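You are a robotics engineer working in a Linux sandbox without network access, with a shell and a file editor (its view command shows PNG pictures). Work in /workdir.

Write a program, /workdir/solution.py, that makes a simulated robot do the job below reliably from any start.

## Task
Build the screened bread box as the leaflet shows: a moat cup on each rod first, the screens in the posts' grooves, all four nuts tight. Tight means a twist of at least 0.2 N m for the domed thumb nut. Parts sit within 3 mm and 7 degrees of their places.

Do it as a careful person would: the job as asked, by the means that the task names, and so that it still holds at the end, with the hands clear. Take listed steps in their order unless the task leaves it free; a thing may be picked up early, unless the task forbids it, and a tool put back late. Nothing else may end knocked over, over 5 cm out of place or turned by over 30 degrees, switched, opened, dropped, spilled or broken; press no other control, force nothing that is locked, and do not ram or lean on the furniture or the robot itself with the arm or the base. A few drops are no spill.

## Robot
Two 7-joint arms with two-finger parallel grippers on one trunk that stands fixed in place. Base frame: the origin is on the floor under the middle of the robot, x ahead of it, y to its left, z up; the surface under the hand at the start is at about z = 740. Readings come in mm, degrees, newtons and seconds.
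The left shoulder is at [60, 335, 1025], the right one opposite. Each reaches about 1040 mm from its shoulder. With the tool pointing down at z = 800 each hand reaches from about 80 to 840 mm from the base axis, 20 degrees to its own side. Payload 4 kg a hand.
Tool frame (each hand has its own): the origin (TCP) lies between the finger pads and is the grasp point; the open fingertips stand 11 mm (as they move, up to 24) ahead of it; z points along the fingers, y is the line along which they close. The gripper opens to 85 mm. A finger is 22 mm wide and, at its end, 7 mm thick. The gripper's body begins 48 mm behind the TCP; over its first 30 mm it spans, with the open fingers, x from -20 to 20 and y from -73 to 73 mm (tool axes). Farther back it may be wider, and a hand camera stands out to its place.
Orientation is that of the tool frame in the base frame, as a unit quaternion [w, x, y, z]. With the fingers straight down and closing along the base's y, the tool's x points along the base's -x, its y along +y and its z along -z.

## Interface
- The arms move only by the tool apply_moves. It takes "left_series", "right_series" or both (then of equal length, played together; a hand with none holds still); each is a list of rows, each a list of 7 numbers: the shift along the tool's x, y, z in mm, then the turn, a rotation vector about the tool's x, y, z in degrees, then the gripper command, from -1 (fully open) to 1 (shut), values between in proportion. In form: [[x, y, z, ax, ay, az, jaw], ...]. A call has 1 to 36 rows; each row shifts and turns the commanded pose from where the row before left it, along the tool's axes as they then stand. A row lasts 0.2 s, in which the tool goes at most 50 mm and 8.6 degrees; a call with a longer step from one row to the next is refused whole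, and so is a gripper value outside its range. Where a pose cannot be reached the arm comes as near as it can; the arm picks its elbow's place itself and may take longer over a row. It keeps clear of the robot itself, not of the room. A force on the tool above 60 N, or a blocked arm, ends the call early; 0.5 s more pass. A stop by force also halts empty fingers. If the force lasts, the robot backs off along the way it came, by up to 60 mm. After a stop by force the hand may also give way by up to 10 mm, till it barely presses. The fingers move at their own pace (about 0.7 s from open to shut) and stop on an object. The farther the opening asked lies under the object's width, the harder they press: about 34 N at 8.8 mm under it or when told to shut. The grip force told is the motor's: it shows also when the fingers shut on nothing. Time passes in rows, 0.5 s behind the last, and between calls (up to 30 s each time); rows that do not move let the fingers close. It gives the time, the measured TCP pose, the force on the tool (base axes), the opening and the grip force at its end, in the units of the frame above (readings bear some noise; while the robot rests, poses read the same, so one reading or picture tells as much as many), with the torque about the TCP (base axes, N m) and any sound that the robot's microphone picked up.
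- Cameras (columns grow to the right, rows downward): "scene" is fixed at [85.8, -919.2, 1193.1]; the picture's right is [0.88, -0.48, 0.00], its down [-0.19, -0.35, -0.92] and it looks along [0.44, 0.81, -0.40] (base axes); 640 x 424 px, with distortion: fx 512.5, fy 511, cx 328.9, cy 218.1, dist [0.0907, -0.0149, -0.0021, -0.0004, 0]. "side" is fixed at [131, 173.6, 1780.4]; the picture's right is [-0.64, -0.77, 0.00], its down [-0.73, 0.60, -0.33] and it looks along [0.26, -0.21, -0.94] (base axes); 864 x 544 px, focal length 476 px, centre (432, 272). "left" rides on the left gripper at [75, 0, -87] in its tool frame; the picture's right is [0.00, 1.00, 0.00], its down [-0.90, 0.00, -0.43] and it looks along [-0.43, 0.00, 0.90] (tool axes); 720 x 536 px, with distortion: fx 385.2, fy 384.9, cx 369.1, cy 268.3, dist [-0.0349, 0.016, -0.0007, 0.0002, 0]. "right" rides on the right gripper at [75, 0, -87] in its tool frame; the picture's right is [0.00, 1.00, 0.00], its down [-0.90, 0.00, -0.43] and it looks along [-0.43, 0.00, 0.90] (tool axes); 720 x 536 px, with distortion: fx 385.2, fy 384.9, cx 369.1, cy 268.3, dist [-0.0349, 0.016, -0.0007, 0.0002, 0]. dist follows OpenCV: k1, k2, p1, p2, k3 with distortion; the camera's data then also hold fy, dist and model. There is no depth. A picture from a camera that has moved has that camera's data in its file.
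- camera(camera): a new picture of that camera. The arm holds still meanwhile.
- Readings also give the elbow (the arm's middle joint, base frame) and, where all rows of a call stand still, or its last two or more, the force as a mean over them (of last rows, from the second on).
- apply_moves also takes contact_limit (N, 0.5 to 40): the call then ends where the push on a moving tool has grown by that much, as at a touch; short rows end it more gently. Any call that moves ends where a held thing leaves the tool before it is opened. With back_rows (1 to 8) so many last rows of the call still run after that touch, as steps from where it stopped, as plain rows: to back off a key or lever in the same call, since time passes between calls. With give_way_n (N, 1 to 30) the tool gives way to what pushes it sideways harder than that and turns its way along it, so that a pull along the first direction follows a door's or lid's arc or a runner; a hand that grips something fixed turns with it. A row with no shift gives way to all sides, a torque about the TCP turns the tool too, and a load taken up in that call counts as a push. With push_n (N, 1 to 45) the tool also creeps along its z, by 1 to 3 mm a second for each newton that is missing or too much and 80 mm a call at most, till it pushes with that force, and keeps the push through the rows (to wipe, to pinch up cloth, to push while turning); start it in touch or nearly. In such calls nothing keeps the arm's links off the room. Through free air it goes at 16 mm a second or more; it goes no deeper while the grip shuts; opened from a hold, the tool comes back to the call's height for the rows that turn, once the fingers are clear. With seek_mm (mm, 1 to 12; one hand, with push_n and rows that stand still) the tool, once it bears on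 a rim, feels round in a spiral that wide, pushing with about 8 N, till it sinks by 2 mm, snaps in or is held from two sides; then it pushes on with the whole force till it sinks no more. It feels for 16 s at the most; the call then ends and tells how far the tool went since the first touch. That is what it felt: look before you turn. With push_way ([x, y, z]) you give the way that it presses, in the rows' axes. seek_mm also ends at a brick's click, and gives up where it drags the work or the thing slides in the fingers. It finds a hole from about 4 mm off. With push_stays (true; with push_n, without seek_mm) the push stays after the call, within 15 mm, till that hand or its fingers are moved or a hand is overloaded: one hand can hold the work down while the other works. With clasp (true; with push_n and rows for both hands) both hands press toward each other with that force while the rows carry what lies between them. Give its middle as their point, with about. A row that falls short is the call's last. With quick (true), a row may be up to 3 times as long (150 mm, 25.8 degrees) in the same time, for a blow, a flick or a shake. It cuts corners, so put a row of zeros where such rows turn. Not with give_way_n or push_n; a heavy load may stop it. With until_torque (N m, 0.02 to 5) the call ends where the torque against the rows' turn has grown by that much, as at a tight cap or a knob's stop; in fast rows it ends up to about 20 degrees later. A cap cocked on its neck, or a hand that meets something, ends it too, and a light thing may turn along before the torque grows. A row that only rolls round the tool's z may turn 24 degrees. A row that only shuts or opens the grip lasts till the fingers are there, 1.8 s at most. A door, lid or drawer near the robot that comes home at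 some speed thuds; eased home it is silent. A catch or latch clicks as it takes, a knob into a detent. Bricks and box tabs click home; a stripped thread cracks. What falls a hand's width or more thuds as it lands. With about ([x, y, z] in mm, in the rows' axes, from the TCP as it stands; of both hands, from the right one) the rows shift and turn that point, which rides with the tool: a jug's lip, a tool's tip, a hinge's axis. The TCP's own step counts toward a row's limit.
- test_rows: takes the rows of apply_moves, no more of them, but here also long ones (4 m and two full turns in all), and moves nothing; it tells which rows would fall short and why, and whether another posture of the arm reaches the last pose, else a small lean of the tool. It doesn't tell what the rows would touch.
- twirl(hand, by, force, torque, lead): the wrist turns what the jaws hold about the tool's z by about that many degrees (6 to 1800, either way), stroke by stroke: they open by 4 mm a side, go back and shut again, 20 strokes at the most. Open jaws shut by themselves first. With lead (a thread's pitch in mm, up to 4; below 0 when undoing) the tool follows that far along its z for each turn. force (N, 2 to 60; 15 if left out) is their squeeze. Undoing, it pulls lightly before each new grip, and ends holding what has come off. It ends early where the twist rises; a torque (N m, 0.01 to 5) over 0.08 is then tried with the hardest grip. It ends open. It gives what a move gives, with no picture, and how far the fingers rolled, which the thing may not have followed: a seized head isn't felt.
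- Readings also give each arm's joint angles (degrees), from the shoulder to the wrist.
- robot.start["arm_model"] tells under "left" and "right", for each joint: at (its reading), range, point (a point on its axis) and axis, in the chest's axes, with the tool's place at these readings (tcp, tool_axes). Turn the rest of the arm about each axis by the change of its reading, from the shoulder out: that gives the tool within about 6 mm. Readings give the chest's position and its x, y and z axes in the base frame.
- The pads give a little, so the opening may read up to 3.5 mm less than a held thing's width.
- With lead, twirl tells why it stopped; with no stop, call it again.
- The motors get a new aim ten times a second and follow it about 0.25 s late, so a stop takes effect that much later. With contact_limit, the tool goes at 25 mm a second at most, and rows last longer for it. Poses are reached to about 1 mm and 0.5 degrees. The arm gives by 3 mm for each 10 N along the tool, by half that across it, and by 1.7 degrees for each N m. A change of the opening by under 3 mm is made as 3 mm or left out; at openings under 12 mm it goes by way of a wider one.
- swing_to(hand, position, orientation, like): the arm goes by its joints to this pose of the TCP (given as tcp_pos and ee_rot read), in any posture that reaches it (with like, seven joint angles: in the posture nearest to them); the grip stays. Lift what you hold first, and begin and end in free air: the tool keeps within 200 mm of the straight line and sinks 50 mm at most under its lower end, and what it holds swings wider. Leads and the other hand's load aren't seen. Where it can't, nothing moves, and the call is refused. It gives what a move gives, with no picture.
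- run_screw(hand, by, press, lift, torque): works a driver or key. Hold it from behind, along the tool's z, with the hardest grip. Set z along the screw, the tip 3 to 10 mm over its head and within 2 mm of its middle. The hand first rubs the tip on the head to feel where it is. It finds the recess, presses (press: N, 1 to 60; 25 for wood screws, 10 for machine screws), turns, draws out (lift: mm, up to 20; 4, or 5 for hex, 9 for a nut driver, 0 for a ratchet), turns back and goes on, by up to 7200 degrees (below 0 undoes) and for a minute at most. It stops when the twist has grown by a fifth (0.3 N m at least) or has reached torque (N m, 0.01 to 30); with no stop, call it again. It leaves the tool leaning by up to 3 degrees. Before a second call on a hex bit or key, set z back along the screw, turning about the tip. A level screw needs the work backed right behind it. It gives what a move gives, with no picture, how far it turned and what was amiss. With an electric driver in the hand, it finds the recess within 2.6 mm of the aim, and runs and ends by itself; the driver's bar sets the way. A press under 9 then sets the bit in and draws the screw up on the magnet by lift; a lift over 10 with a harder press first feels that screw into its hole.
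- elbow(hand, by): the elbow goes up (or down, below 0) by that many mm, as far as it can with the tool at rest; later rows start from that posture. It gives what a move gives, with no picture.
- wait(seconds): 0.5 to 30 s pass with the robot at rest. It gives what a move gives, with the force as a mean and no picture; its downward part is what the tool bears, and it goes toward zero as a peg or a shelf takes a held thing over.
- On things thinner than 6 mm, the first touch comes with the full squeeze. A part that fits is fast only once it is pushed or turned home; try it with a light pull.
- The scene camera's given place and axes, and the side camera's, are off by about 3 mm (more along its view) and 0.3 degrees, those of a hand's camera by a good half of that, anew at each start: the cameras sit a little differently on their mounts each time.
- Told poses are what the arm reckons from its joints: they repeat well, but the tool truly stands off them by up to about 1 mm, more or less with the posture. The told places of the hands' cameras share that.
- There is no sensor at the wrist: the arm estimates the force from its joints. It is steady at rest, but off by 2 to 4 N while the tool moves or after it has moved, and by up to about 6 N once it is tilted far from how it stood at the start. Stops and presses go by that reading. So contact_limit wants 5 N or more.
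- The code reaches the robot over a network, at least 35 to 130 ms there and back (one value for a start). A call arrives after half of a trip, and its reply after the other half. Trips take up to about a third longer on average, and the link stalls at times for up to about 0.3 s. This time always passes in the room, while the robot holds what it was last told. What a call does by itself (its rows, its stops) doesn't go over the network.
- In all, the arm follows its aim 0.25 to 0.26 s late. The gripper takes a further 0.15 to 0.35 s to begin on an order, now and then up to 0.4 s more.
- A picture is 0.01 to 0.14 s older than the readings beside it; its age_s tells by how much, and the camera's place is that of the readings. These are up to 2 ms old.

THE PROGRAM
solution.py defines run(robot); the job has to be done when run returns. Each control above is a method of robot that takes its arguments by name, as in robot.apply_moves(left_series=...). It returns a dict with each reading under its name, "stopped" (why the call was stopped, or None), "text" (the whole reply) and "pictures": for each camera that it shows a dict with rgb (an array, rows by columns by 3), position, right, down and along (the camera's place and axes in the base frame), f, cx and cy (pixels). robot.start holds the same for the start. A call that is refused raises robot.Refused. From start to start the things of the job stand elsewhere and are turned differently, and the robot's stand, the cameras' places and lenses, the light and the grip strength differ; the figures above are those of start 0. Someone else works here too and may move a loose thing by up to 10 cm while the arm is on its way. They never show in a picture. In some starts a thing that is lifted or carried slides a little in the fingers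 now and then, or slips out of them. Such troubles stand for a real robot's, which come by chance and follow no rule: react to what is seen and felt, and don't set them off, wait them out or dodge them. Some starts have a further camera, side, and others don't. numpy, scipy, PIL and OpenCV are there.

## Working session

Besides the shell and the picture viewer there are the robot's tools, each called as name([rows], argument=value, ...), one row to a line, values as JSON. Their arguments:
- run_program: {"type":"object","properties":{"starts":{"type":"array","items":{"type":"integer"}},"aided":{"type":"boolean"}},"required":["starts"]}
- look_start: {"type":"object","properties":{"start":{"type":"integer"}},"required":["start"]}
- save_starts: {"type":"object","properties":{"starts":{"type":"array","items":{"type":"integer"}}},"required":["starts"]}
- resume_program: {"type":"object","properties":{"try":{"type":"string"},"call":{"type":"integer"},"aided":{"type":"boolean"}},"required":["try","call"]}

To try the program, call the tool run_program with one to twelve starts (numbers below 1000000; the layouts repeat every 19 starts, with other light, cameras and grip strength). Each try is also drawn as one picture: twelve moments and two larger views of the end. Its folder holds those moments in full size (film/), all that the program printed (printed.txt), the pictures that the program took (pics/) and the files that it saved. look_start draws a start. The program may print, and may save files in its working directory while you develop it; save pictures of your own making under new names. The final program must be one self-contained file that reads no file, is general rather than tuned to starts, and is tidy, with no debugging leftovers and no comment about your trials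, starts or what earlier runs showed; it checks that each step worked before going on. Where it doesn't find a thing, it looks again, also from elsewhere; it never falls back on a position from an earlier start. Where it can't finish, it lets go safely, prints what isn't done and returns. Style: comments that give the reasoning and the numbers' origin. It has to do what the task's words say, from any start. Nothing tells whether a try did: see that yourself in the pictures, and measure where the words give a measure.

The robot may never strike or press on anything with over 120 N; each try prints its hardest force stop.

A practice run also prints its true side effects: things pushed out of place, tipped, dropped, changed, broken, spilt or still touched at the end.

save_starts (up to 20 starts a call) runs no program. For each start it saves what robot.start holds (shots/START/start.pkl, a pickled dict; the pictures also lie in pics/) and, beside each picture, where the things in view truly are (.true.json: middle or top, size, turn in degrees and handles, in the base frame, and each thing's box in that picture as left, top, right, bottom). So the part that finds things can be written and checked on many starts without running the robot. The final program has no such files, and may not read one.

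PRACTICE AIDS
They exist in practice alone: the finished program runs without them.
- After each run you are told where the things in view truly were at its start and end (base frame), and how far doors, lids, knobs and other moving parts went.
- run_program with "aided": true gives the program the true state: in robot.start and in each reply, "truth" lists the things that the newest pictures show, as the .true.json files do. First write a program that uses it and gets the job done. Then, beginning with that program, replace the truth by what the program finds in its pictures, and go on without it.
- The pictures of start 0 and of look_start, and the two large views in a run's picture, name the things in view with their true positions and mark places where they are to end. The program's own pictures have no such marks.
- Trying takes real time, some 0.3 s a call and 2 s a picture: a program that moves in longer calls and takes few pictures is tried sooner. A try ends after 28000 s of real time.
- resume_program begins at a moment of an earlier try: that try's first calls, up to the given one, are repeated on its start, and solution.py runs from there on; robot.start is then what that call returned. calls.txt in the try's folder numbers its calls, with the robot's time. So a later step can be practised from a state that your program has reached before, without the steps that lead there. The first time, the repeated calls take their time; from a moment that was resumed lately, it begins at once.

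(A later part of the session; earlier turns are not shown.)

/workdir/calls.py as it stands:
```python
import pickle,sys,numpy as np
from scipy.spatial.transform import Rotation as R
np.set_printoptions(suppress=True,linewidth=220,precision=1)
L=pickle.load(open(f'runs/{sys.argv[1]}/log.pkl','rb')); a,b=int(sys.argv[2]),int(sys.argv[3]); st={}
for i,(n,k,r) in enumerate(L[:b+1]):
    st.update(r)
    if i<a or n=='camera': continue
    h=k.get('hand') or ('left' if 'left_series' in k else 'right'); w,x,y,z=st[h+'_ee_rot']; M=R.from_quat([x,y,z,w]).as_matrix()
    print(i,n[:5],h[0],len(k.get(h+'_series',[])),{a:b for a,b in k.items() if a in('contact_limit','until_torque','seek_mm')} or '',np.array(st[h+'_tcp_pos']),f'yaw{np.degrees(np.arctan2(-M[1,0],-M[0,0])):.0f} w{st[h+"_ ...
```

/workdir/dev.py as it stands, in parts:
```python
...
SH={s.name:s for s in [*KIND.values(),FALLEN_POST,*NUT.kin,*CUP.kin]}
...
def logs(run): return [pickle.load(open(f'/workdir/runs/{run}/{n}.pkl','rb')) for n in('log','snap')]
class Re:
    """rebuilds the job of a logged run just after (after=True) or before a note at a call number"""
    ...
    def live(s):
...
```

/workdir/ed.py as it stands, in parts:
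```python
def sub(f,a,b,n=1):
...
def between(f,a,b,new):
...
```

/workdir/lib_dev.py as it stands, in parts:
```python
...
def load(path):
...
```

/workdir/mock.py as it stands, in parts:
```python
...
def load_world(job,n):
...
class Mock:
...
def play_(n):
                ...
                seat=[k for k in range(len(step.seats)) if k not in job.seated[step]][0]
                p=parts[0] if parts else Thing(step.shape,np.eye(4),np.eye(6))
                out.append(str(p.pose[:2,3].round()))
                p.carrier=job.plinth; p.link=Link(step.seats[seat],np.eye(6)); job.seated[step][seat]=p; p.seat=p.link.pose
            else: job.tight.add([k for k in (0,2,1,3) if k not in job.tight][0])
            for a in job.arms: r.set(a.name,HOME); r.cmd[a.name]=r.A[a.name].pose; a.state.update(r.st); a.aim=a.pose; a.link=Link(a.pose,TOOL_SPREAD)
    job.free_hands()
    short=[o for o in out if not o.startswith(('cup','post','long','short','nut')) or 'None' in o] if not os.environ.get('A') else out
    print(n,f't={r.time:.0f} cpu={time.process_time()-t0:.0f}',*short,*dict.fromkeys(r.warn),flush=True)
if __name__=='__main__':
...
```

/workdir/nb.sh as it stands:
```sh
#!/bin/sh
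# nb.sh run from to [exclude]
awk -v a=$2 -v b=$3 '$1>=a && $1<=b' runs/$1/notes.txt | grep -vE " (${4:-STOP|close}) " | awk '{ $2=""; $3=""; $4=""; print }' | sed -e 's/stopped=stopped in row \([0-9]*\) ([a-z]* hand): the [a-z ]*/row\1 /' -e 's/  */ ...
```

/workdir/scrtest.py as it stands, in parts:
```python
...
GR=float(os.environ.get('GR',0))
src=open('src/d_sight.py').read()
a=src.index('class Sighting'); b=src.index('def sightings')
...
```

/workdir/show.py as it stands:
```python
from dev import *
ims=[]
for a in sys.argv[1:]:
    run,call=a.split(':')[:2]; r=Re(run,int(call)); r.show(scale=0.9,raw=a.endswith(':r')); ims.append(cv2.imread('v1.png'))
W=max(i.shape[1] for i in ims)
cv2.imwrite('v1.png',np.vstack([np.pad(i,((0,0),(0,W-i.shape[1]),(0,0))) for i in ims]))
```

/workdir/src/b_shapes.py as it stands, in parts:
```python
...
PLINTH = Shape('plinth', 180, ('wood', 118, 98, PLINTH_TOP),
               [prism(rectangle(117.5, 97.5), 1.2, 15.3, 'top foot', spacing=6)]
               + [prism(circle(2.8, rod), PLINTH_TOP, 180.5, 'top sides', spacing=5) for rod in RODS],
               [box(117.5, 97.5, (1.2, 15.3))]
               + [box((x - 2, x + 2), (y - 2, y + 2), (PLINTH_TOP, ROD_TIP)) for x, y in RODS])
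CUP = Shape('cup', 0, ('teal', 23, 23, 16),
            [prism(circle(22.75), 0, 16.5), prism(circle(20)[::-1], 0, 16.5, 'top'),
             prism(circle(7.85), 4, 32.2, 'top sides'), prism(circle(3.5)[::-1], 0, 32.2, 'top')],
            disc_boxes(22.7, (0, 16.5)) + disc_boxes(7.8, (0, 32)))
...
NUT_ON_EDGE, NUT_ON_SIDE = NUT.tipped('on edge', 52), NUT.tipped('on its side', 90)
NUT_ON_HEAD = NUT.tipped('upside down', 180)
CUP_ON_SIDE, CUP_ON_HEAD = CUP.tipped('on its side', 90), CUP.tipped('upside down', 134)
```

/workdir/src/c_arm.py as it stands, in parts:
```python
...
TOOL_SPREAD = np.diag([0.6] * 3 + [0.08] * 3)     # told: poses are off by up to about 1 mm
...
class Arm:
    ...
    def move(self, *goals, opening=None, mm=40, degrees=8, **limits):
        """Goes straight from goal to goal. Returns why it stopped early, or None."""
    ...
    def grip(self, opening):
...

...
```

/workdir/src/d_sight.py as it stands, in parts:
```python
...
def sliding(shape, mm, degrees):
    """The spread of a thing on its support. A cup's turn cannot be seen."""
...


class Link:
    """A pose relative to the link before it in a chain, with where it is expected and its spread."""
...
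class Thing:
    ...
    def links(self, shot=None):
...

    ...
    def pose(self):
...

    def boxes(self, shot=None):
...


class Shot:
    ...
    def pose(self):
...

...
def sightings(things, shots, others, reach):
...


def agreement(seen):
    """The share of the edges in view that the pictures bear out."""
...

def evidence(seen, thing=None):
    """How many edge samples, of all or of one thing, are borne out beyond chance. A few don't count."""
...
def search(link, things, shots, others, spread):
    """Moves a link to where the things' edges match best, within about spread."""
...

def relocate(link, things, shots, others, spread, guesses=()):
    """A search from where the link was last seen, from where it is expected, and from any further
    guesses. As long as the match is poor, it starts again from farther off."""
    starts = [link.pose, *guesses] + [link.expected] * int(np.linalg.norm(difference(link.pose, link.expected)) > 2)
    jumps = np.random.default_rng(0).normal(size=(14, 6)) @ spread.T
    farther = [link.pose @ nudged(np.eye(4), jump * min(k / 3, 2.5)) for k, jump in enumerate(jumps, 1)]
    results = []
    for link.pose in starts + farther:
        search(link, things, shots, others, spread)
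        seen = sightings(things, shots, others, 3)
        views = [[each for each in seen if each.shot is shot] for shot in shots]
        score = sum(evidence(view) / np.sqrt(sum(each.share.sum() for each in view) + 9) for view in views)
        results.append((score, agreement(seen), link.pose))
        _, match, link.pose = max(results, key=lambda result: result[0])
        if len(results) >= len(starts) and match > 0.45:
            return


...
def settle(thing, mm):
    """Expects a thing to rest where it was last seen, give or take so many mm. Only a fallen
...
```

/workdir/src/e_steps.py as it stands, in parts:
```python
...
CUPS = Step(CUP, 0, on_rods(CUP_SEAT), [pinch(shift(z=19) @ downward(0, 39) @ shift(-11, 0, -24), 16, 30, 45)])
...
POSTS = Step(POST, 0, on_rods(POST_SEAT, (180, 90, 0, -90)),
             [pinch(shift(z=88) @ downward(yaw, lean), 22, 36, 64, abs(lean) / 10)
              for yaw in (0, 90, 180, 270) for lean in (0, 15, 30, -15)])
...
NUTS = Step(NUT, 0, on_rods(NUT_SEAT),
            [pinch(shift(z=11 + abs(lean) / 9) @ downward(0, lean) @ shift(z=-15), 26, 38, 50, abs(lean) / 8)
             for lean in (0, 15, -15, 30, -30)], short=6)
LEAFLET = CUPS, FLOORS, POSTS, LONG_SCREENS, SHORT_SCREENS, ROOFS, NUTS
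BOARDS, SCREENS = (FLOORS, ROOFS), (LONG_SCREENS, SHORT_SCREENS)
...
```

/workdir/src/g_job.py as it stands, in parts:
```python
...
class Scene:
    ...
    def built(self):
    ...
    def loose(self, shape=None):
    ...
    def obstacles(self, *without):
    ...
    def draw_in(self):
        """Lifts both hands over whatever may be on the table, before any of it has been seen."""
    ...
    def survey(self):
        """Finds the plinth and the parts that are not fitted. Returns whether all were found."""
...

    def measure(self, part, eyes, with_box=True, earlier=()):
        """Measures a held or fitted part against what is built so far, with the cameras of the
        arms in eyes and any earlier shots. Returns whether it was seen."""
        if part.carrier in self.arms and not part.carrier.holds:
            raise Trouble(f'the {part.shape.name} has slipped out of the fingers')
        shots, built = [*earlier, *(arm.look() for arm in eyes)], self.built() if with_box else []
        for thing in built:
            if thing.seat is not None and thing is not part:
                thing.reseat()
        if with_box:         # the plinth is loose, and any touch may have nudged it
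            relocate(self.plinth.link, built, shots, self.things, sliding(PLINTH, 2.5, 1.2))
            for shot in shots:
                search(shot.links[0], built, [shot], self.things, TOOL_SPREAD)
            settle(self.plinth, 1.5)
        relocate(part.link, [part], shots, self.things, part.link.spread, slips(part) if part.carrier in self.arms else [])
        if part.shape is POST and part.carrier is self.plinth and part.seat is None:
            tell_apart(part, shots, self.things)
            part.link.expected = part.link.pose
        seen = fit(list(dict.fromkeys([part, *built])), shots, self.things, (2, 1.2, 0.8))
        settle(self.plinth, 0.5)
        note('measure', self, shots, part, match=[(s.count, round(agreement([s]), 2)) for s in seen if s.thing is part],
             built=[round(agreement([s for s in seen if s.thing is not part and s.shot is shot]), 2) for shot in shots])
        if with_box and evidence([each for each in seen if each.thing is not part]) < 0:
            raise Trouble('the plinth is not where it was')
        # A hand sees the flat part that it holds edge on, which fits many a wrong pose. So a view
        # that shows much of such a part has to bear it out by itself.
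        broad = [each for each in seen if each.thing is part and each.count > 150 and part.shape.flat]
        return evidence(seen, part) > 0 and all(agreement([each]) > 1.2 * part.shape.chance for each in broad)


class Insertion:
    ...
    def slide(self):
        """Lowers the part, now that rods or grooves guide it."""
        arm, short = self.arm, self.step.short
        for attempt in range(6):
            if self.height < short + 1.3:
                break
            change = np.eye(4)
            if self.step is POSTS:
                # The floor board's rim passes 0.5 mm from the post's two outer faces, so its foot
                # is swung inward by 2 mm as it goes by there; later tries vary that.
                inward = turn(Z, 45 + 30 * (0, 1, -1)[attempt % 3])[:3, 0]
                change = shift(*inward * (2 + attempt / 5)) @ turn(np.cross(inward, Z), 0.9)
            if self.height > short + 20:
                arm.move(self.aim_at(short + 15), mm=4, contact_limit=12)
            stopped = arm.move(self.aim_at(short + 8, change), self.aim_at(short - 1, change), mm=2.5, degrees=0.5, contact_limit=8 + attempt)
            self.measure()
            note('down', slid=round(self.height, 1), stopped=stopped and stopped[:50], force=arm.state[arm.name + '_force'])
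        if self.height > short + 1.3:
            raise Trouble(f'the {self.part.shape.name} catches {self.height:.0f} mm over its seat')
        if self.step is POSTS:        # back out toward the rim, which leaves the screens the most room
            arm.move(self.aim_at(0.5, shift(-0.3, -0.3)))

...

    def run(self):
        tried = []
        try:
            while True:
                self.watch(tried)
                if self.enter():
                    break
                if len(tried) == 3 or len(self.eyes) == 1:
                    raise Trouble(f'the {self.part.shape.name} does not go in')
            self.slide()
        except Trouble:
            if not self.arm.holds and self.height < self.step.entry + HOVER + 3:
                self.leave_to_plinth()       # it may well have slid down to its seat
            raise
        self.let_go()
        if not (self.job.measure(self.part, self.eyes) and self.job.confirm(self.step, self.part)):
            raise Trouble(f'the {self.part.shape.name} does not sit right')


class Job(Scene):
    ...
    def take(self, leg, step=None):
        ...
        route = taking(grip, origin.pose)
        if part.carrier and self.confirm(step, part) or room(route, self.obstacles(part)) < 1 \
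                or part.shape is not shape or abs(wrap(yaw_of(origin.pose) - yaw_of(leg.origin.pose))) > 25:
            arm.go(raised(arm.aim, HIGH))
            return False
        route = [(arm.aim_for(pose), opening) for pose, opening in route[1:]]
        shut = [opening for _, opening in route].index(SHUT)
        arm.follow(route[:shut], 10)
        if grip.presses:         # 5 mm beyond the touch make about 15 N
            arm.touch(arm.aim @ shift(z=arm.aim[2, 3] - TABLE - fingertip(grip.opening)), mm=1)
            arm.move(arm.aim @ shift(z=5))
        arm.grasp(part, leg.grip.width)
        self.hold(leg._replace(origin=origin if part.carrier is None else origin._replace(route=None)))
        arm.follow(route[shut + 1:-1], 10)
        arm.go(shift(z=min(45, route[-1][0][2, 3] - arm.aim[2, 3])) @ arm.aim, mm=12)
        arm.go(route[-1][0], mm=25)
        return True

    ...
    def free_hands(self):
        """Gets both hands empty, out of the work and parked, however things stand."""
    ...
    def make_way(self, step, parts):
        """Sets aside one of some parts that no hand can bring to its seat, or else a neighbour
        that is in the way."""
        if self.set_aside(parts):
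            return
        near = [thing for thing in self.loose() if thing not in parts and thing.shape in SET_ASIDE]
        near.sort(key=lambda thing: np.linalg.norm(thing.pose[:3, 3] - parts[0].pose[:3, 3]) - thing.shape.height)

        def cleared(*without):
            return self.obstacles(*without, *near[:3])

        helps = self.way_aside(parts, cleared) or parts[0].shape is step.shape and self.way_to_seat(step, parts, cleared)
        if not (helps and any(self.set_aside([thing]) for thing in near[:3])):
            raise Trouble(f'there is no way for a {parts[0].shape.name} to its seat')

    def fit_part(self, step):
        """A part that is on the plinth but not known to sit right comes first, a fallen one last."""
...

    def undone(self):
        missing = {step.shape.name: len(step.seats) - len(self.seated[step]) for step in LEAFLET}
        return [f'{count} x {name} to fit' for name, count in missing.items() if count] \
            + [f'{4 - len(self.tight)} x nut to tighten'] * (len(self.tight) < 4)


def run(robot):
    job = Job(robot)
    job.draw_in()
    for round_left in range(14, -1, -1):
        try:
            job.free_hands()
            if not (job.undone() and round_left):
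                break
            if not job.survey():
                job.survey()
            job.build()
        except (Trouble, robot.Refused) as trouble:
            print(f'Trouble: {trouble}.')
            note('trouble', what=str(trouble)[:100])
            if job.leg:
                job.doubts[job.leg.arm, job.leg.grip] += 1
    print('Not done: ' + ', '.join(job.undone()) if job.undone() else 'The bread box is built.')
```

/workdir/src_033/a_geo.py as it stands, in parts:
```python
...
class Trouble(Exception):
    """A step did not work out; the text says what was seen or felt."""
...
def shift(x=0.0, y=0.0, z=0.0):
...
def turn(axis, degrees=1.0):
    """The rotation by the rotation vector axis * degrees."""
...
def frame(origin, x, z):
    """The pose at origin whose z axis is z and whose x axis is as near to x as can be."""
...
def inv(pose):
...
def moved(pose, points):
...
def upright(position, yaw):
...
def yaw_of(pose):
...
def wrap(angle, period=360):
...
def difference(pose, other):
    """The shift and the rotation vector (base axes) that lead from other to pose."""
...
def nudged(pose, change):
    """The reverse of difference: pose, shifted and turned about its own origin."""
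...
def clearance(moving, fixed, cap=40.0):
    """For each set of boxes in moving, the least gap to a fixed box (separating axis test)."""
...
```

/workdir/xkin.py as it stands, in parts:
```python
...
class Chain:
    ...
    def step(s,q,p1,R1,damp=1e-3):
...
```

resume_program(try="033_start57", call=525, aided=true)

```text
start 57: the program ran to its end; ended at 1901 s after 288 calls; force stops 0; side effects: none; picture: runs/046_start57/film.png
truly, at the start (base frame, mm): bread box plinth middle [510.0, -40.0, 831.0], turned -90.0 degrees; rimmed floor board middle [541.0, 231.0, 768.0], turned -94.0 degrees; green roof board middle [501.0, -295.0, 769.0], turned -81.0 degrees; moat cup middle [293.0, -211.0, 756.0], turned -91.0 degrees; grooved post middle [371.0, -141.0, 792.0], turned -62.0 degrees; moat cup middle [285.0, -281.0, 756.0], turned -95.0 degrees; grooved post middle [354.0, -276.0, 792.0], turned 65.0 degrees; moat cup middle [300.0, -391.0, 756.0], turned -90.0 degrees; grooved post middle [315.0, -335.0, 792.0], turned 7.0 degrees; moat cup middle [355.0, -477.0, 756.0], turned 70.0 degrees; grooved post middle [504.0, -446.0, 792.0], turned -178.0 degrees; long fly screen middle [383.0, 245.0, 798.0], turned -105.0 degrees; long fly screen middle [350.0, 254.0, 798.0], turned -105.0 degrees; short fly screen middle [317.0, 263.0, 798.0], turned -105.0 degrees; short fly screen middle [284.0, 271.0, 798.0], turned -105.0 degrees; domed thumb nut middle [348.0, -10.0, 750.0], turned -51.0 degrees
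truly, at the end (base frame, mm): bread box plinth middle [511.0, -40.0, 831.0], turned -91.0 degrees; rimmed floor board middle [511.0, -41.0, 794.0], turned -91.0 degrees; green roof board middle [501.0, -295.0, 769.0], turned -81.0 degrees; moat cup middle [443.0, 51.0, 772.0], turned -124.0 degrees; grooved post middle [439.0, -128.0, 848.0], turned -1.0 degrees; moat cup middle [583.0, 49.0, 772.0], turned -77.0 degrees; grooved post middle [579.0, -132.0, 848.0], turned 90.0 degrees; moat cup middle [439.0, -129.0, 772.0], turned -95.0 degrees; grooved post middle [442.0, 51.0, 848.0], turned -91.0 degrees; moat cup middle [579.0, -132.0, 772.0], turned 71.0 degrees; grooved post middle [582.0, 49.0, 848.0], turned 179.0 degrees; long fly screen middle [580.0, -40.0, 848.0], turned -91.0 degrees; long fly screen middle [440.0, -38.0, 848.0], turned -91.0 degrees; short fly screen middle [513.0, 50.0, 848.0], turned -1.0 degrees; short fly screen middle [510.0, -130.0, 848.0], turned 178.0 degrees; domed thumb nut middle [348.0, -10.0, 750.0], turned -51.0 degrees
Trouble: the fingers shut to 0.0 mm on the short screen.
Trouble: the fingers shut to 0.0 mm on the short screen.
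Trouble: the fingers shut to 0.0 mm on the short screen.
Trouble: the fingers shut to 0.0 mm on the short screen.
Trouble: the fingers shut to 0.0 mm on the short screen.
ld
    self.fit_part(step)
    ~~~~~~~~~~~~~^^^^^^
  File "solution.py", line 2238, in fit_
    if len(job.seated[step])==len(step.seats): job.free_hands(); raise _Done('step done')
                                                                 ^^^^^^^^^^^^^^^^^^^^^^^^
<run_path>._Done: step done
```

```bash
cd /workdir; cat sv.txt | cut -c1-200; W=150 sh nb.sh 046_start57 0 900 "stroke|line|survey|close" | head -70; tail -2 runs/046_start57/notes.txt | cut -c1-200
```

```text
030_start55:0 31 True 35s NEW [] GONE []
030_start68:0 31 True 37s NEW [] GONE []
033_start61:725 725 True 15s NEW [] GONE []
033_start61:848 848 True 13s NEW [] GONE []
033_start61:902 902 True 15s NEW [] GONE []
033_start57:457 457 True 22s NEW [('short screen', [460.0, 186.0, 742.0], -102, 65, 0.79)] GONE []
044_start57:98 98 True 26s NEW [('short screen', [447.0, 150.0, 742.0], -127, 65, 0.77)] GONE [('short screen', [515.0, -155.0, 746.0])]
30 way what=short screen arm=left at=[460. 186. 742.] seat=None to=[ 560. 0. 1030.] worth=-40
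40 trouble what=the fingers shut to 0.0 mm on the short screen
71 way what=short screen arm=left at=[459. 189. 742.] seat=None to=[ 560. 0. 1030.] worth=-41
81 trouble what=the fingers shut to 0.0 mm on the short screen
112 way what=short screen arm=right at=[454. 190. 742.] seat=None to=[ 560. 0. 1030.] worth=-45
121 trouble what=the fingers shut to 0.0 mm on the short screen
152 way what=short screen arm=right at=[449. 193. 744.] seat=None to=[ 560. 0. 1030.] worth=-41
161 trouble what=the fingers shut to 0.0 mm on the short screen
192 way what=short screen arm=right at=[447. 194. 745.] seat=None to=[ 560. 0. 1030.] worth=-44
201 trouble what=the fingers shut to 0.0 mm on the short screen
232 way what=short screen arm=left at=[447. 190. 765.] seat=None to=[ 652. -0. 1140.] worth=-14
247 measure match=[112, 0.69] built=[0.0] at=[449.6 183.9 950.5] tilt=88.7 true-est=[-4.8 -2.5] foot=922.0 plinth=[ 0.8 -0.8]
247 sunk mm=2.4
248 way what=over arm=right worth=-11
254 measure match=[205, 0.81, 102, 0.74, 117, 0.71] built=[0.0, 0.0, 0.0] at=[ 650.8 -12. 1142.6] tilt=90.2 true-est=[ 2.2 -1. ] foot=1138.0 plinth=[ 
261 measure match=[111, 0.58] built=[0.0] at=[ 659.4 -6. 1143. ] tilt=90.1 true-est=[-6.4 -3.4] foot=1139.0 plinth=[ 0.8 -0.8]
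261 sunk mm=0.0
265 measure match=[114, 0.77, 103, 0.73] built=[0.66, 0.65] at=[510.7 52.9 952.5] tilt=0.5 true-est=[ 1. -0.5] foot=951.0 plinth=[ 1. -1.3]
268 measure match=[113, 0.75, 155, 0.71] built=[0.62, 0.65] at=[511.1 52.8 905.6] tilt=0.3 true-est=[ 0.6 -0.7] foot=905.0 plinth=[ 1.2 -1.4]
271 measure match=[113, 0.75, 155, 0.73] built=[0.64, 0.65] at=[511. 52.2 906.2] tilt=0.3 true-est=[ 0.8 -1.1] foot=906.0 plinth=[ 1.2 -1.2]
274 measure match=[115, 0.76, 154, 0.69] built=[0.64, 0.65] at=[511. 52.2 906.7] tilt=0.1 true-est=[ 0.1 -1.2] foot=907.0 plinth=[ 1.1 -1.1]
277 measure match=[105, 0.74, 186, 0.72] built=[0.64, 0.67] at=[511.1 51.3 881.9] tilt=0.1 true-est=[ 0.9 -1.3] foot=882.0 plinth=[ 1. -1.2]
277 down height=86.2  force=[-0.3, 0.0, 0.4]
281 measure match=[57, 0.66, 131, 0.78] built=[0.64, 0.65] at=[513. 50.3 795.8] tilt=0.5 true-est=[ 0.2 -0.8] foot=796.0 plinth=[ 0.7 -0.8]
281 down slid=-0.1  force=[-1.2, 0.5, 0.9]
286 measure match=[70, 0.8, 139, 0.82] built=[0.65, 0.65] at=[512.8 50.3 795.7] tilt=0.4 true-est=[ 0.5 -0.6] foot=796.0 plinth=[ 0.9 -1. ]
286 seated miss=[ 0.9 -0.7 -0.2] turned=0.4 tilt=0.4
<run_path>._Done: step done
```

```bash
cd /workdir; python3 - <<'E'
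from ed import *
sub('g_job.py',"        if grip.presses:         # 5 mm beyond the touch make about 15 N","        if grip.presses:         # 3 mm beyond the touch make about 9 N")
sub('g_job.py',"arm.move(arm.aim @ shift(z=5))","arm.move(arm.aim @ shift(z=3))")
sub('g_job.py',"""            raise Trouble(f'there is no way for a""","""            self.things = [thing for thing in self.things if thing not in parts]     # they may be false finds
            raise Trouble(f'there is no way for a""")
E
grep -n "catches" runs/0[23]*/notes.txt | cut -c1-150; n=$(grep "catches" runs/033_start74/notes.txt | head -1 | awk '{print $1}'); W=160 sh nb.sh 033_start74 $((n-42)) $((n+75)) "STOP|close|line|survey"
```

```text
runs/030_start47/notes.txt:146: 369 p146 t795 c141 trouble what=the long screen catches 41 mm over its seat
runs/030_start50/notes.txt:175: 471 p175 t954 c197 trouble what=the post catches 3 mm over its seat
runs/033_start74/notes.txt:179: 419 p178 t812 c145 trouble what=the post catches 6 mm over its seat
378 way what=post arm=left at=[ 379. -118. 740.] seat=3 to=[665. 97. 796.] worth=-13
387 measure match=[142, 0.69] built=[0.0] at=[ 378.5 -116.5 951.7] tilt=0.6
387 sunk mm=1.0
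391 measure match=[144, 0.55, 310, 0.76] built=[0.43, 0.57] at=[663.8 96.6 954.7] tilt=0.5
394 measure match=[152, 0.62, 295, 0.79] built=[0.5, 0.55] at=[661.4 87. 925.7] tilt=0.3
397 measure match=[141, 0.59, 295, 0.77] built=[0.49, 0.56] at=[662.6 86.6 926.1] tilt=0.4
400 measure match=[148, 0.6, 296, 0.76] built=[0.5, 0.56] at=[663.7 86.7 902.4] tilt=0.4
400 down height=106.5  force=[2.5, 0.5, -0.5]
404 measure match=[143, 0.51, 300, 0.66] built=[0.66, 0.68] at=[662.9 86.3 800.9] tilt=0.6
404 down slid=5.0 row7 =[2.6, 2.9, 2.0]
407 measure match=[152, 0.57, 343, 0.75] built=[0.69, 0.68] at=[658.7 87.3 800.7] tilt=0.4
407 down slid=4.7  force=[3.8, 7.6, 6.5]
410 measure match=[141, 0.56, 309, 0.73] built=[0.68, 0.7] at=[651. 84.7 800.8] tilt=0.4
410 down slid=4.9 row8 =[3.9, 2.1, -1.7]
413 measure match=[152, 0.61, 311, 0.74] built=[0.69, 0.71] at=[647.2 85.8 800.7] tilt=0.4
413 down slid=4.7  force=[3.2, 4.5, 7.4]
416 measure match=[147, 0.58, 308, 0.74] built=[0.66, 0.72] at=[641.6 83. 800.8] tilt=0.5
416 down slid=4.9  force=[5.8, 6.9, 14.3]
419 measure match=[147, 0.64, 294, 0.74] built=[0.67, 0.71] at=[635.9 80.9 802. ] tilt=0.6
419 down slid=6.2 row9 =[1.0, -0.5, -3.9]
419 trouble what=the post catches 6 mm over its seat
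454 way what=post arm=left at=[ 378. -122. 740.] seat=3 to=[627. 79. 796.] worth=-19
464 measure match=[144, 0.7] built=[0.0] at=[ 378. -122. 951.6] tilt=0.4
464 sunk mm=1.5
468 measure match=[149, 0.57, 270, 0.81] built=[0.66, 0.73] at=[626.7 78.4 954.1] tilt=0.4
471 measure match=[150, 0.6, 312, 0.81] built=[0.66, 0.73] at=[627.6 78.5 925.6] tilt=0.3
475 measure match=[143, 0.6, 312, 0.81] built=[0.67, 0.73] at=[627.1 78.7 908.6] tilt=0.4
475 down height=112.7 row3 =[1.8, -0.2, -1.2]
478 measure match=[150, 0.53, 318, 0.8] built=[0.68, 0.71] at=[627.1 78.5 828.8] tilt=0.4
478 down felt=32.8
482 measure match=[143, 0.57, 304, 0.74] built=[0.71, 0.7] at=[626.3 77.8 795.6] tilt=0.6
482 down slid=-0.5  force=[2.5, 0.7, 0.0]
488 measure match=[148, 0.56, 309, 0.8] built=[0.68, 0.7] at=[628.1 79. 795.7] tilt=0.4
488 seated miss=[-0.8 0.1 -0.4] turned=0.0 tilt=0.3
488 way what=long screen arm=left at=[478. 284. 746.] seat=1 to=[521. -49. 796.] worth=-13
```

```bash
cd /workdir; python3 calls.py 033_start74 398 419 | cut -c1-150; cat > t.py <<'E'
from dev import *
L,S=logs('033_start74')
for s in S:
    if 391<=s['call']<=419 or 468<=s['call']<=488:
        T=s['things']; pl=T[0][1]; fl=[p for n,p,c in T if n=='floor board'][0]; p=T[s['part']][1]; seat=POSTS.seats[3]
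        a=inv(pl@seat)@p; b=inv(fl@(np.eye(4) if abs(wrap(yaw_of(fl)-yaw_of(pl)))<90 else turn(Z,180))@shift(z=-48)@seat)@p
        print(s['call'],pl[:2,3].round(1),round(yaw_of(pl),1),'foot vs rod',a[:3,3].round(1),'top',(a@shift(z=105))[:2,3].round(1),'yaw',round(yaw_of(a),1),'| vs floor',b[:3,3].round(1),round(yaw_of(b),1))
E
python3 t.py; python3 show.py 033_start74:404 033_start74:407:r
```

```text
398 apply l 10 {'contact_limit': 6} [665.   87.5 989.6] yaw-171 w22.0 [ 2.  0. -0.]  
401 apply l 24 {'contact_limit': 12} [665.2  87.6 898.2] yaw-170 w22.0 [2. 1. 1.]  
402 apply l 7 {'contact_limit': 8} [665.4  87.8 888. ] yaw-170 w22.0 [3. 3. 2.] stopped in row 7 (left hand): the force on the tool changed  
405 apply l 9 {'contact_limit': 9} [660.3  88.5 888.1] yaw-167 w22.0 [4. 8. 6.]  
408 apply l 8 {'contact_limit': 10} [652.8  85.9 887.6] yaw-166 w22.0 [ 4.  2. -2.] stopped in row 8 (left hand): the force on the tool changed  
411 apply l 8 {'contact_limit': 11} [649.   87.2 887.4] yaw-165 w22.0 [3. 4. 7.]  
414 apply l 8 {'contact_limit': 12} [642.9  84.5 887.5] yaw-164 w22.0 [ 6.  7. 14.]  
417 apply l 9 {'contact_limit': 13} [635.2  81.8 885.4] yaw-163 w22.0 [ 1. -0. -4.] stopped in row 9 (left hand): the force on the tool changed  
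391 [608.5 -13.1] -80.1 foot vs rod [ -3.2  -8.4 158.9] top [-2.9 -7.5] yaw -5.3 | vs floor [ -3.8  -8.4 159.3] -5.5
394 [608.8 -13.3] -80.3 foot vs rod [  1.1  -0.  129.7] top [ 0.6 -0.4] yaw -0.0 | vs floor [  0.5  -0.1 130. ] -0.1
397 [609.3 -13.1] -80.3 foot vs rod [  0.5   0.4 129.8] top [-0.1 -0.2] yaw -0.1 | vs floor [  0.1   0.1 130. ] -0.1
400 [608.6 -13.4] -80.1 foot vs rod [ -1.4   1.1 106.5] top [-0.5  0.9] yaw -0.6 | vs floor [ -2.2   1.2 107.1] -0.8
404 [605.6 -17.8] -77.4 foot vs rod [-8.6  1.   5. ] top [-9.   0.1] yaw -2.6 | vs floor [-8.7  0.5  5.2] -2.6
407 [603.1 -17.9] -76.4 foot vs rod [-8.6  0.8  4.7] top [-8.4  0.1] yaw -1.0 | vs floor [-8.6  0.3  5.1] -1.0
410 [597.8 -21.7] -75.2 foot vs rod [-8.6  0.8  4.9] top [-8.4  0.3] yaw -1.3 | vs floor [-8.5  0.3  5.1] -1.2
413 [595.9 -21.5] -74.3 foot vs rod [-8.5  0.7  4.7] top [-8.2  0.1] yaw -0.9 | vs floor [-8.3  0.3  5. ] -0.8
416 [592.  -25.2] -73.3 foot vs rod [-8.6  0.7  4.9] top [-8.3 -0.1] yaw -1.0 | vs floor [-8.4  0.2  5.1] -0.9
419 [587.7 -28.5] -72.3 foot vs rod [-9.   0.4  6.2] top [-8.5 -0.4] yaw -0.7 | vs floor [-9.   0.2  6.4] -0.6
468 [587.8 -27.9] -72.4 foot vs rod [  0.5   0.5 158.1] top [0.8 1.1] yaw -0.0 | vs floor [  0.5   0.5 158.4] -0.0
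471 [587.7 -28.1] -72.4 foot vs rod [ -0.4   0.5 129.7] top [-0.2 -0. ] yaw 0.1 | vs floor [ -0.    0.6 130.2] 0.1
475 [587.5 -28.1] -72.4 foot vs rod [ -0.2   0.4 112.7] top [-0.3 -0.3] yaw 0.1 | vs floor [  0.    0.3 113.1] 0.1
478 [587.6 -28.1] -72.4 foot vs rod [ 0.1  0.5 32.8] top [ 0.1 -0.1] yaw -0.1 | vs floor [ 0.3  0.1 33.2] -0.1
482 [587.7 -28.2] -72.4 foot vs rod [ 1.2  0.5 -0.5] top [ 0.4 -0.4] yaw 0.4 | vs floor [ 1.4  0.1 -0.2] 0.4
488 [587.9 -28.1] -72.4 foot vs rod [-0.8  0.1 -0.4] top [-0.2  0.3] yaw 0.0 | vs floor [-0.5 -0.3  0. ] 0.1
```

View /workdir/v1.png

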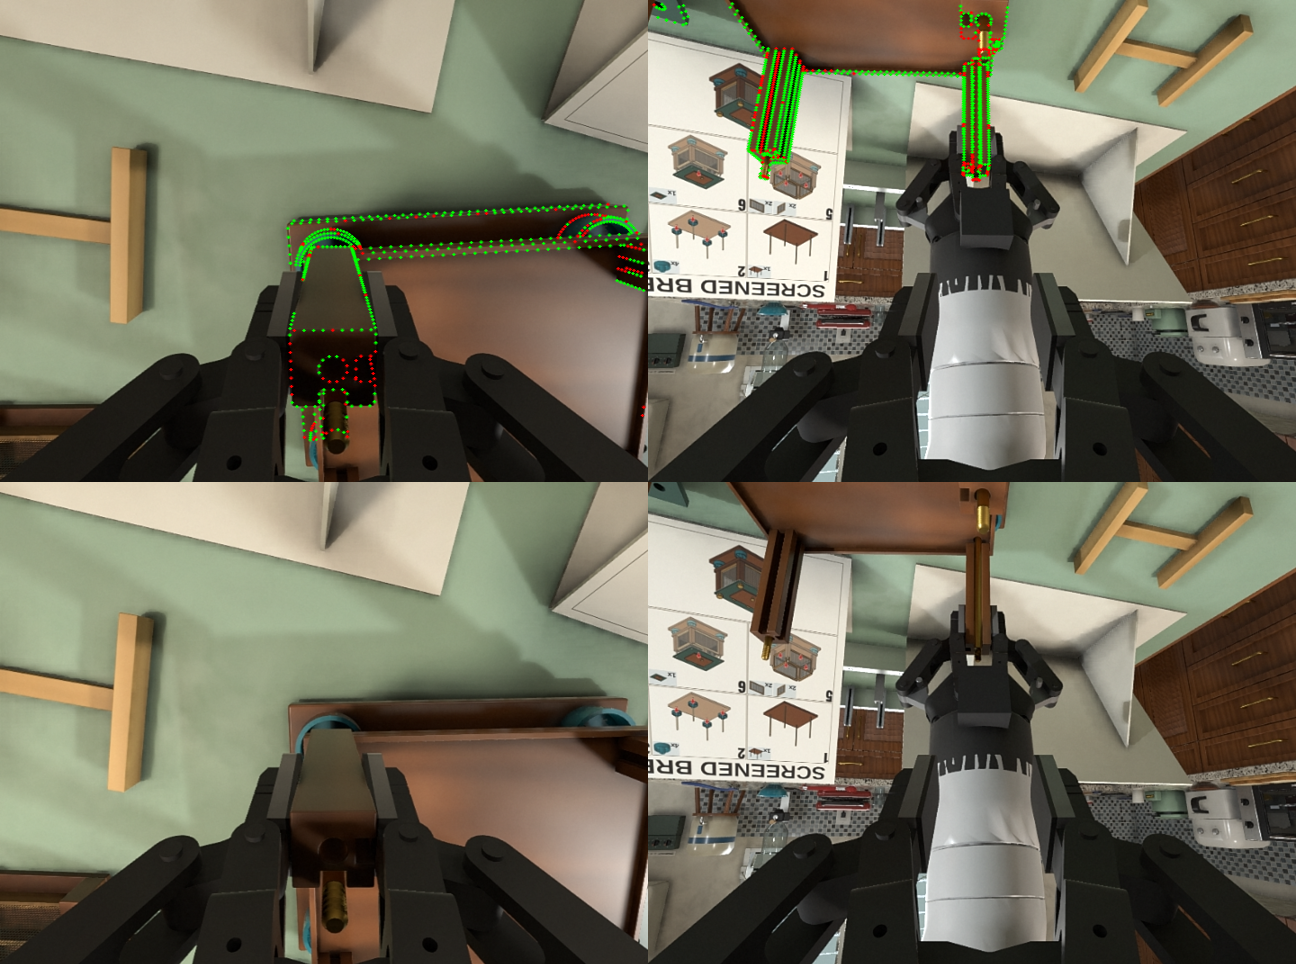

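```bash
cd /workdir; cat > t.py <<'E'
from dev import *
import re
L,S=logs('033_start74')
for s in S:
    if 345<=s['call']<=404: pl=s['things'][0][1]; print(s['call'],s['tag'],pl[:2,3].round(1),round(yaw_of(pl),1),end=' | ')
print()
V=[]
for f in glob.glob('runs/03[03]_*/notes.txt'):
    for l in open(f):
        m=re.search(r'built=\[(.*?)\]',l)
        if m:
            v=[float(x.strip('() ')) for x in m.group(1).split(',')]
            if len(v)==2 and min(v)>0: V.append(v)
V=np.array(V); print(len(V),np.percentile(V.mean(1),[0.5,1,2,5,10,25,50,75]).round(2),np.percentile(V.min(1),[0.5,1,2,5,10,25,50,75]).round(2))
r=Re('033_start74',391,after=False,tag='measure'); job=r.job; built=job.built(); link=job.plinth.link; p0=link.pose
shots=r.shots; spread=sliding(PLINTH,2.5,1.2)
jumps = np.random.default_rng(0).normal(size=(14, 6)) @ spread.T
for st in [p0]+[p0 @ nudged(np.eye(4), jump * min(k / 3, 2.5)) for k, jump in enumerate(jumps, 1)]:
    link.pose=st; search(link,built,shots,job.things,spread); seen=sightings(built,shots,job.things,3)
    views = [[each for each in seen if each.shot is shot] for shot in shots]
    print(link.pose[:2,3].round(1),round(yaw_of(link.pose),1),round(agreement(seen),2),[(round(agreement(v),2),round(sum(e.share.sum() for e in v))) for v in views],round(sum(evidence(view) / np.sqrt(sum(each.share.sum() for each in view) + 9) for view in views),1))
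E
python3 t.py; python3 show.py 033_start74:391
```

```text
347 measure [601.1   2.3] -86.2 | 350 measure [601.    2.2] -86.1 | 354 measure [601.1   2.5] -86.2 | 360 measure [600.8   2.2] -86.1 | 364 close [600.9   2.1] -86.1 | 370 measure [600.9   2.1] -86.1 | 372 measure [600.9   2.1] -86.1 | 377 close [601.5   1.9] -86.0 | 381 close [601.3   2.1] -86.1 | 387 measure [601.3   2.1] -86.1 | 391 measure [608.5 -13.1] -80.1 | 394 measure [608.8 -13.3] -80.3 | 397 measure [609.3 -13.1] -80.3 | 400 measure [608.6 -13.4] -80.1 | 404 measure [605.6 -17.8] -77.4 | 
3024 [0.52 0.54 0.55 0.58 0.6  0.64 0.68 0.71] [0.44 0.46 0.5  0.53 0.56 0.6  0.64 0.69]
[600.7  -3.8] -83.7 0.24 [(np.float64(0.18), 531), (np.float64(0.3), 454)] -3.1
[600.4  -3.9] -83.6 0.24 [(np.float64(0.18), 530), (np.float64(0.3), 454)] -3.1
[601.2  -3.4] -83.9 0.23 [(np.float64(0.18), 535), (np.float64(0.3), 454)] -3.3
[605.1   5.2] -88.7 0.18 [(np.float64(0.14), 485), (np.float64(0.22), 495)] -5.7
[609.9  -1.5] -87.5 0.23 [(np.float64(0.18), 493), (np.float64(0.28), 497)] -3.6
[600.5  -4.2] -83.5 0.24 [(np.float64(0.18), 531), (np.float64(0.31), 452)] -3.0
[603.3   0.5] -86.1 0.2 [(np.float64(0.16), 505), (np.float64(0.24), 468)] -4.9
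[599.8   5.3] -81.2 0.2 [(np.float64(0.2), 522), (np.float64(0.19), 464)] -5.0
[609.  -12.3] -80.4 0.42 [(np.float64(0.36), 610), (np.float64(0.49), 453)] 5.0
[610.1  -9.4] -82.5 0.35 [(np.float64(0.28), 574), (np.float64(0.42), 473)] 1.7
[604.7   6.5] -89.8 0.17 [(np.float64(0.12), 475), (np.float64(0.22), 500)] -6.0
[597.5   0.6] -86.0 0.17 [(np.float64(0.15), 519), (np.float64(0.2), 459)] -6.0
[609.9  -9.2] -82.6 0.35 [(np.float64(0.29), 574), (np.float64(0.42), 473)] 1.8
[599.1  -6.5] -82.2 0.27 [(np.float64(0.2), 527), (np.float64(0.35), 454)] -1.9
[619.   -2.5] -88.9 0.26 [(np.float64(0.26), 477), (np.float64(0.26), 538)] -2.2
```

View /workdir/v1.png

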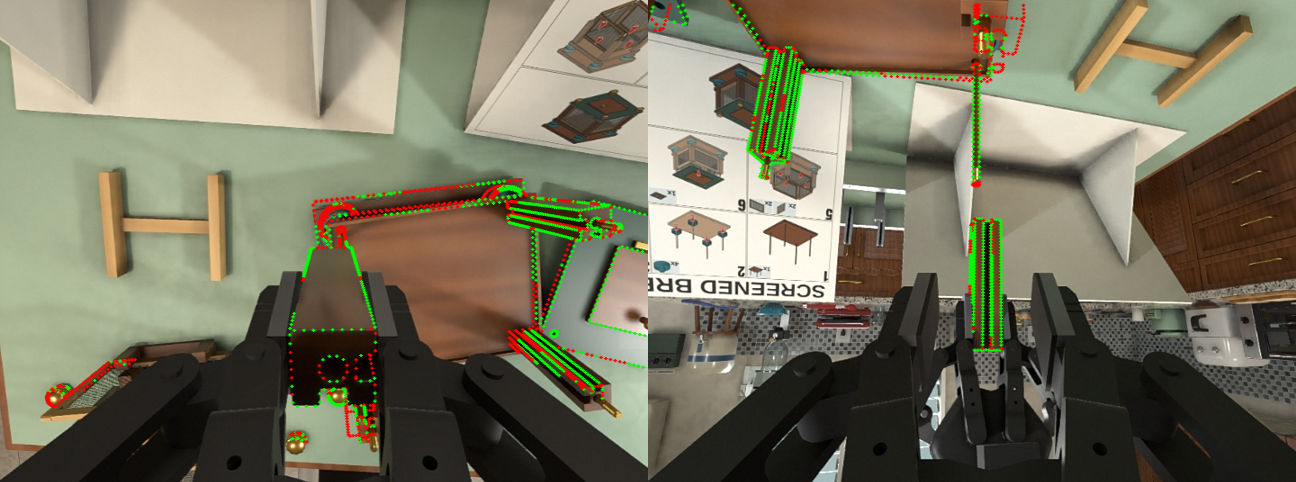

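```bash
cd /workdir; python3 - <<'E'
from ed import *
sub('d_sight.py',"def relocate(link, things, shots, others, spread, guesses=()):","def relocate(link, things, shots, others, spread, guesses=(), enough=0.45):")
sub('d_sight.py',"and match > 0.45:","and match > enough:")
sub('g_job.py',"""        if with_box:         # the plinth is loose, and any touch may have nudged it
            relocate(self.plinth.link, built, shots, self.things, sliding(PLINTH, 2.5, 1.2))
            for shot in shots:
                search(shot.links[0], built, [shot], self.things, TOOL_SPREAD)
            settle(self.plinth, 1.5)
""","""        if with_box:
            self.follow_box(shots)
""")
sub('g_job.py',"""    def measure(self, part, eyes, with_box""",'''    def follow_box(self, shots):
        """The plinth is loose, and anything may have moved it. A search from far off can end with
        only one end of the box in place, so it is repeated till it stays where it is."""
        for enough in 0.45, 0.65, 0.65, 0.65:
            last = self.plinth.pose
            relocate(self.plinth.link, self.built(), shots, self.things, sliding(PLINTH, 2.5, 1.2), enough=enough)
            settle(self.plinth, 1.5)
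            if np.linalg.norm(difference(self.plinth.pose, last)) < 4:
                break
        for shot in shots:
            search(shot.links[0], self.built(), [shot], self.things, TOOL_SPREAD)

    def measure(self, part, eyes, with_box''')
sub('g_job.py',"""            if self.height < short + 1.3:
                break
            change = np.eye(4)
""","""            if self.miss > 6:        # pushing on would only drag the box along
                raise Trouble(f'the {self.part.shape.name} is beside its rod or groove')
            if self.height < short + 1.3:
                break
            change = np.eye(4)
""")
E
cat > t.py <<'E'
from dev import *
import collections
r=Re('033_start74',391,after=False,tag='measure'); job=r.job; r.live(); t0=time.time()
print(job.measure(r.part,r.eyes),job.plinth.pose[:2,3],yaw_of(job.plinth.pose),agreement(sightings(job.built(),r.last,job.things,3)),time.time()-t0)
M=collections.defaultdict(list)
for d in sorted(glob.glob('runs/03[03]_*')):
    S=pickle.load(open(d+'/snap.pkl','rb')); calls={int(l.split()[0]) for l in open(d+'/notes.txt') if ' slid=' in l}
    for s in S:
        if s['call'] in calls and s['tag']=='measure':
            n,p,c=s['things'][s['part']]; sh=SH[n]; step=[x for x in LEAFLET if x.shape is sh][0]; q=inv(s['things'][0][1])@p; P=sh.edges[:,0]
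            seats=[frame(x[:3,3],q[:3,0],Z) for x in step.seats] if sh.round else [x@sp for x in step.seats for sp in sh.spins]
            M[n].append((round(min(np.linalg.norm((moved(q,P)-moved(x,P))[:,:2],axis=1).max() for x in seats),1),d[5:],s['call']))
for n,v in M.items(): print(n,len(v),[(float(a),b,c) for a,b,c in sorted(v)[::-1][:(8 if n in('post','long screen') else 3)]])
E
python3 t.py
```

```text
True [605.42 -17.74] -77.3257917715485 0.677973936946889 18.923974752426147
cup 102 [(1.8, '030_start44', 55), (1.5, '033_start59', 84), (1.5, '030_start39', 54)]
floor board 24 [(2.9, '033_start71', 233), (2.6, '033_start66', 202), (1.8, '030_start39', 195)]
post 112 [(9.5, '033_start74', 404), (9.2, '033_start74', 419), (9.0, '033_start74', 410), (8.9, '033_start74', 407), (8.8, '033_start74', 416), (8.7, '033_start74', 413), (2.1, '033_start73', 320), (1.8, '030_start46', 351)]
long screen 53 [(19.9, '030_start47', 353), (17.3, '030_start47', 357), (16.5, '030_start47', 349), (13.8, '030_start47', 365), (13.8, '030_start47', 361), (13.0, '030_start47', 369), (6.8, '033_start61', 434), (6.6, '030_start50', 572)]
short screen 45 [(6.3, '030_start55', 492), (5.3, '033_start66', 434), (3.8, '030_start41', 544)]
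```

```bash
cd /workdir; python3 - <<'E'
from ed import *
sub('g_job.py',"            if self.miss > 6:        # pushing on would only drag the box along\n","            if self.miss > (10 if self.step in SCREENS else 5):      # pushing on would drag the box along\n")
between('g_job.py',"def run(robot):","            if not job.survey():",'''def run(robot):
    """After any trouble, a new round frees the hands, looks at everything afresh and goes on.
    It gives up after nine rounds that bring the work no further."""
    job, rounds = Job(robot), collections.Counter()
    job.draw_in()
    for _ in range(40):
        try:
            job.free_hands()
            rounds[job.undone()] += 1
            if not job.undone() or rounds[job.undone()] > 9:
                break
''')
between('g_job.py',"    def undone(self):","def run(",'''    def undone(self):
        missing = {f'{step.shape.name} to fit': len(step.seats) - len(self.seated[step]) for step in LEAFLET}
        missing['nut to tighten'] = len(NUTS.seats) - len(self.tight)
        return ', '.join(f'{count} x {what}' for what, count in missing.items() if count)


''')
sub('g_job.py',"print('Not done: ' + ', '.join(job.undone()) if job.undone() else 'The bread box is built.')","print(f'Not done: {job.undone()}.' if job.undone() else 'The bread box is built.')")
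E
cat > tipmock.py <<'E'
from mock import *
def go(n,shape,seed):
    r=Mock(n); job=Job(r); r.job=job; r.thick=0; out=[]; t0=time.process_time(); rng=np.random.default_rng(seed)
    dev.note=lambda tag,*a,**k: tag=='way' and out.append(f"{k['what']}:{k['arm'][0]}{k.get('worth')}")
    job.check_loose=lambda *a:True; job.measure=lambda *a,**k:True
    for a in job.arms: a.look=lambda:None
    take=job.take
    def take_(leg,*a): r.thick=leg.grip.width; r.part=leg.origin.part; return take(leg,*a)
    job.take=take_
    job.draw_in(); job.free_hands(); load_world(job,n); step=CUPS if shape.whole is CUP else NUTS
    for s in LEAFLET[:LEAFLET.index(step)+1]:
        for k,p in enumerate(list(rng.permutation(job.loose(s.shape)))[:len(s.seats)-(s is step)]):
            p.carrier=job.plinth; p.link=Link(s.seats[k],np.eye(6)); job.seated[s][k]=p; p.seat=p.link.pose
    p=job.loose(step.shape)[0]; p.shape=shape; at=p.pose[:3,3]
    for _ in range(50):
        p.link=Link(upright(at+[*rng.uniform(-30,30,2),0],rng.uniform(0,360)),np.eye(6))
        if clearance(p.boxes()[None],job.obstacles(p)[1:])[0]>0: break
    try:
        for _ in range(6):
            if len(job.seated[step])<4: job.fit_part(step)
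    except Trouble as t: out.append(f'!!{t} {p.pose[:2,3].round()}')
    print(n,len(job.seated[step]),f'cpu={time.process_time()-t0:.0f}',*out,*dict.fromkeys(r.warn),flush=True)
for n in map(int,sys.argv[1:]):
    for shape in CUP_ON_SIDE,CUP_ON_HEAD,NUT_ON_EDGE,NUT_ON_SIDE,NUT_ON_HEAD: go(n,shape,n*7+len(shape.name))
E
timeout 500 sh par.sh tipmock.py "0 2 4 6" "1 3 5 7" >/dev/null; cat o1.txt o2.txt | cut -c1-200
```

```text
0 4 cpu=16 post:l-20 post:l-14 cup on its side:l-37 cup:l-10
0 4 cpu=18 post:l-20 post:l-16 cup upside down:l-33 cup on its side:r-20 cup:r-11
0 4 cpu=4 nut on edge:l-10 nut:l-11
0 4 cpu=3 nut on its side:l-13 nut:l-10
0 4 cpu=8 nut upside down:l-13 nut on its side:l-16 nut on edge:l-9 nut:l-7
2 4 cpu=4 cup on its side:l-6 cup:r-3
2 4 cpu=3 cup upside down:l-13 cup:l-8
2 3 cpu=0 !!there is no way for a nut on edge to its seat [420.  26.]
2 4 cpu=7 nut on its side:l-6 nut on edge:l-12 nut:l-13
2 4 cpu=7 nut upside down:l-16 nut on its side:r-18 nut:r-5
4 4 cpu=4 cup on its side:r-14 cup:r-1
4 4 cpu=6 cup upside down:r-12 cup on its side:l-8 cup:l-4
4 4 cpu=4 nut on edge:l-2 nut:l-9
4 4 cpu=3 nut on its side:r-15 nut:l-9
4 4 cpu=6 nut upside down:l-11 nut on its side:r-17 nut:r-4
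6 4 cpu=2 cup on its side:r-41 cup:l-9
6 4 cpu=5 cup upside down:l-12 cup on its side:l-18 cup:l-1
6 4 cpu=2 nut on edge:r-15 nut:r-4
6 4 cpu=2 nut on its side:l-9 nut:l-9
6 4 cpu=7 nut upside down:l-7 nut on its side:r-23 nut:r-4
1 4 cpu=4 cup on its side:r-43 cup:l-17
1 4 cpu=5 cup upside down:r-39 cup on its side:l-17 cup:l-11
1 4 cpu=5 nut on edge:l-8 nut:l-7
1 4 cpu=5 nut on its side:l-10 nut on edge:l-8 nut:r-8
1 4 cpu=8 nut upside down:l-12 nut on its side:l-12 nut on edge:l-7 nut:l-11
3 4 cpu=3 cup on its side:r-7 cup:r-4
3 4 cpu=2 cup upside down:r-9 cup:r-4
3 3 cpu=0 !!there is no way for a nut on edge to its seat [432. -36.]
3 3 cpu=1 !!there is no way for a nut on its side to its seat [427. -62.]
3 4 cpu=6 nut upside down:l-8 nut on its side:r-18 nut:r-4
5 4 cpu=8 post:l-12 cup on its side:r-28 cup:r-5
5 4 cpu=19 post:l-12 cup upside down:l-12 post:l-10 cup on its side:r-18 cup:r-5
5 4 cpu=3 nut on edge:r-22 nut:l-7
5 4 cpu=2 nut on its side:r-26 nut:l-7
5 4 cpu=8 nut upside down:l-23 nut on its side:l-20 nut on edge:l-5 nut:l-11
7 4 cpu=2 cup on its side:l-18 cup:l-8
7 4 cpu=5 cup upside down:r-40 cup on its side:l-9 cup:l-5 [ r move gap24 arm40 ease2] [ r move gap26 arm40 ease2]
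7 4 cpu=4 nut on edge:l-8 nut:l-5
7 4 cpu=5 nut on its side:l-6 nut on edge:l-6 nut:l-11
7 4 cpu=6 nut upside down:l-12 nut on its side:r-14 nut:r-5
```

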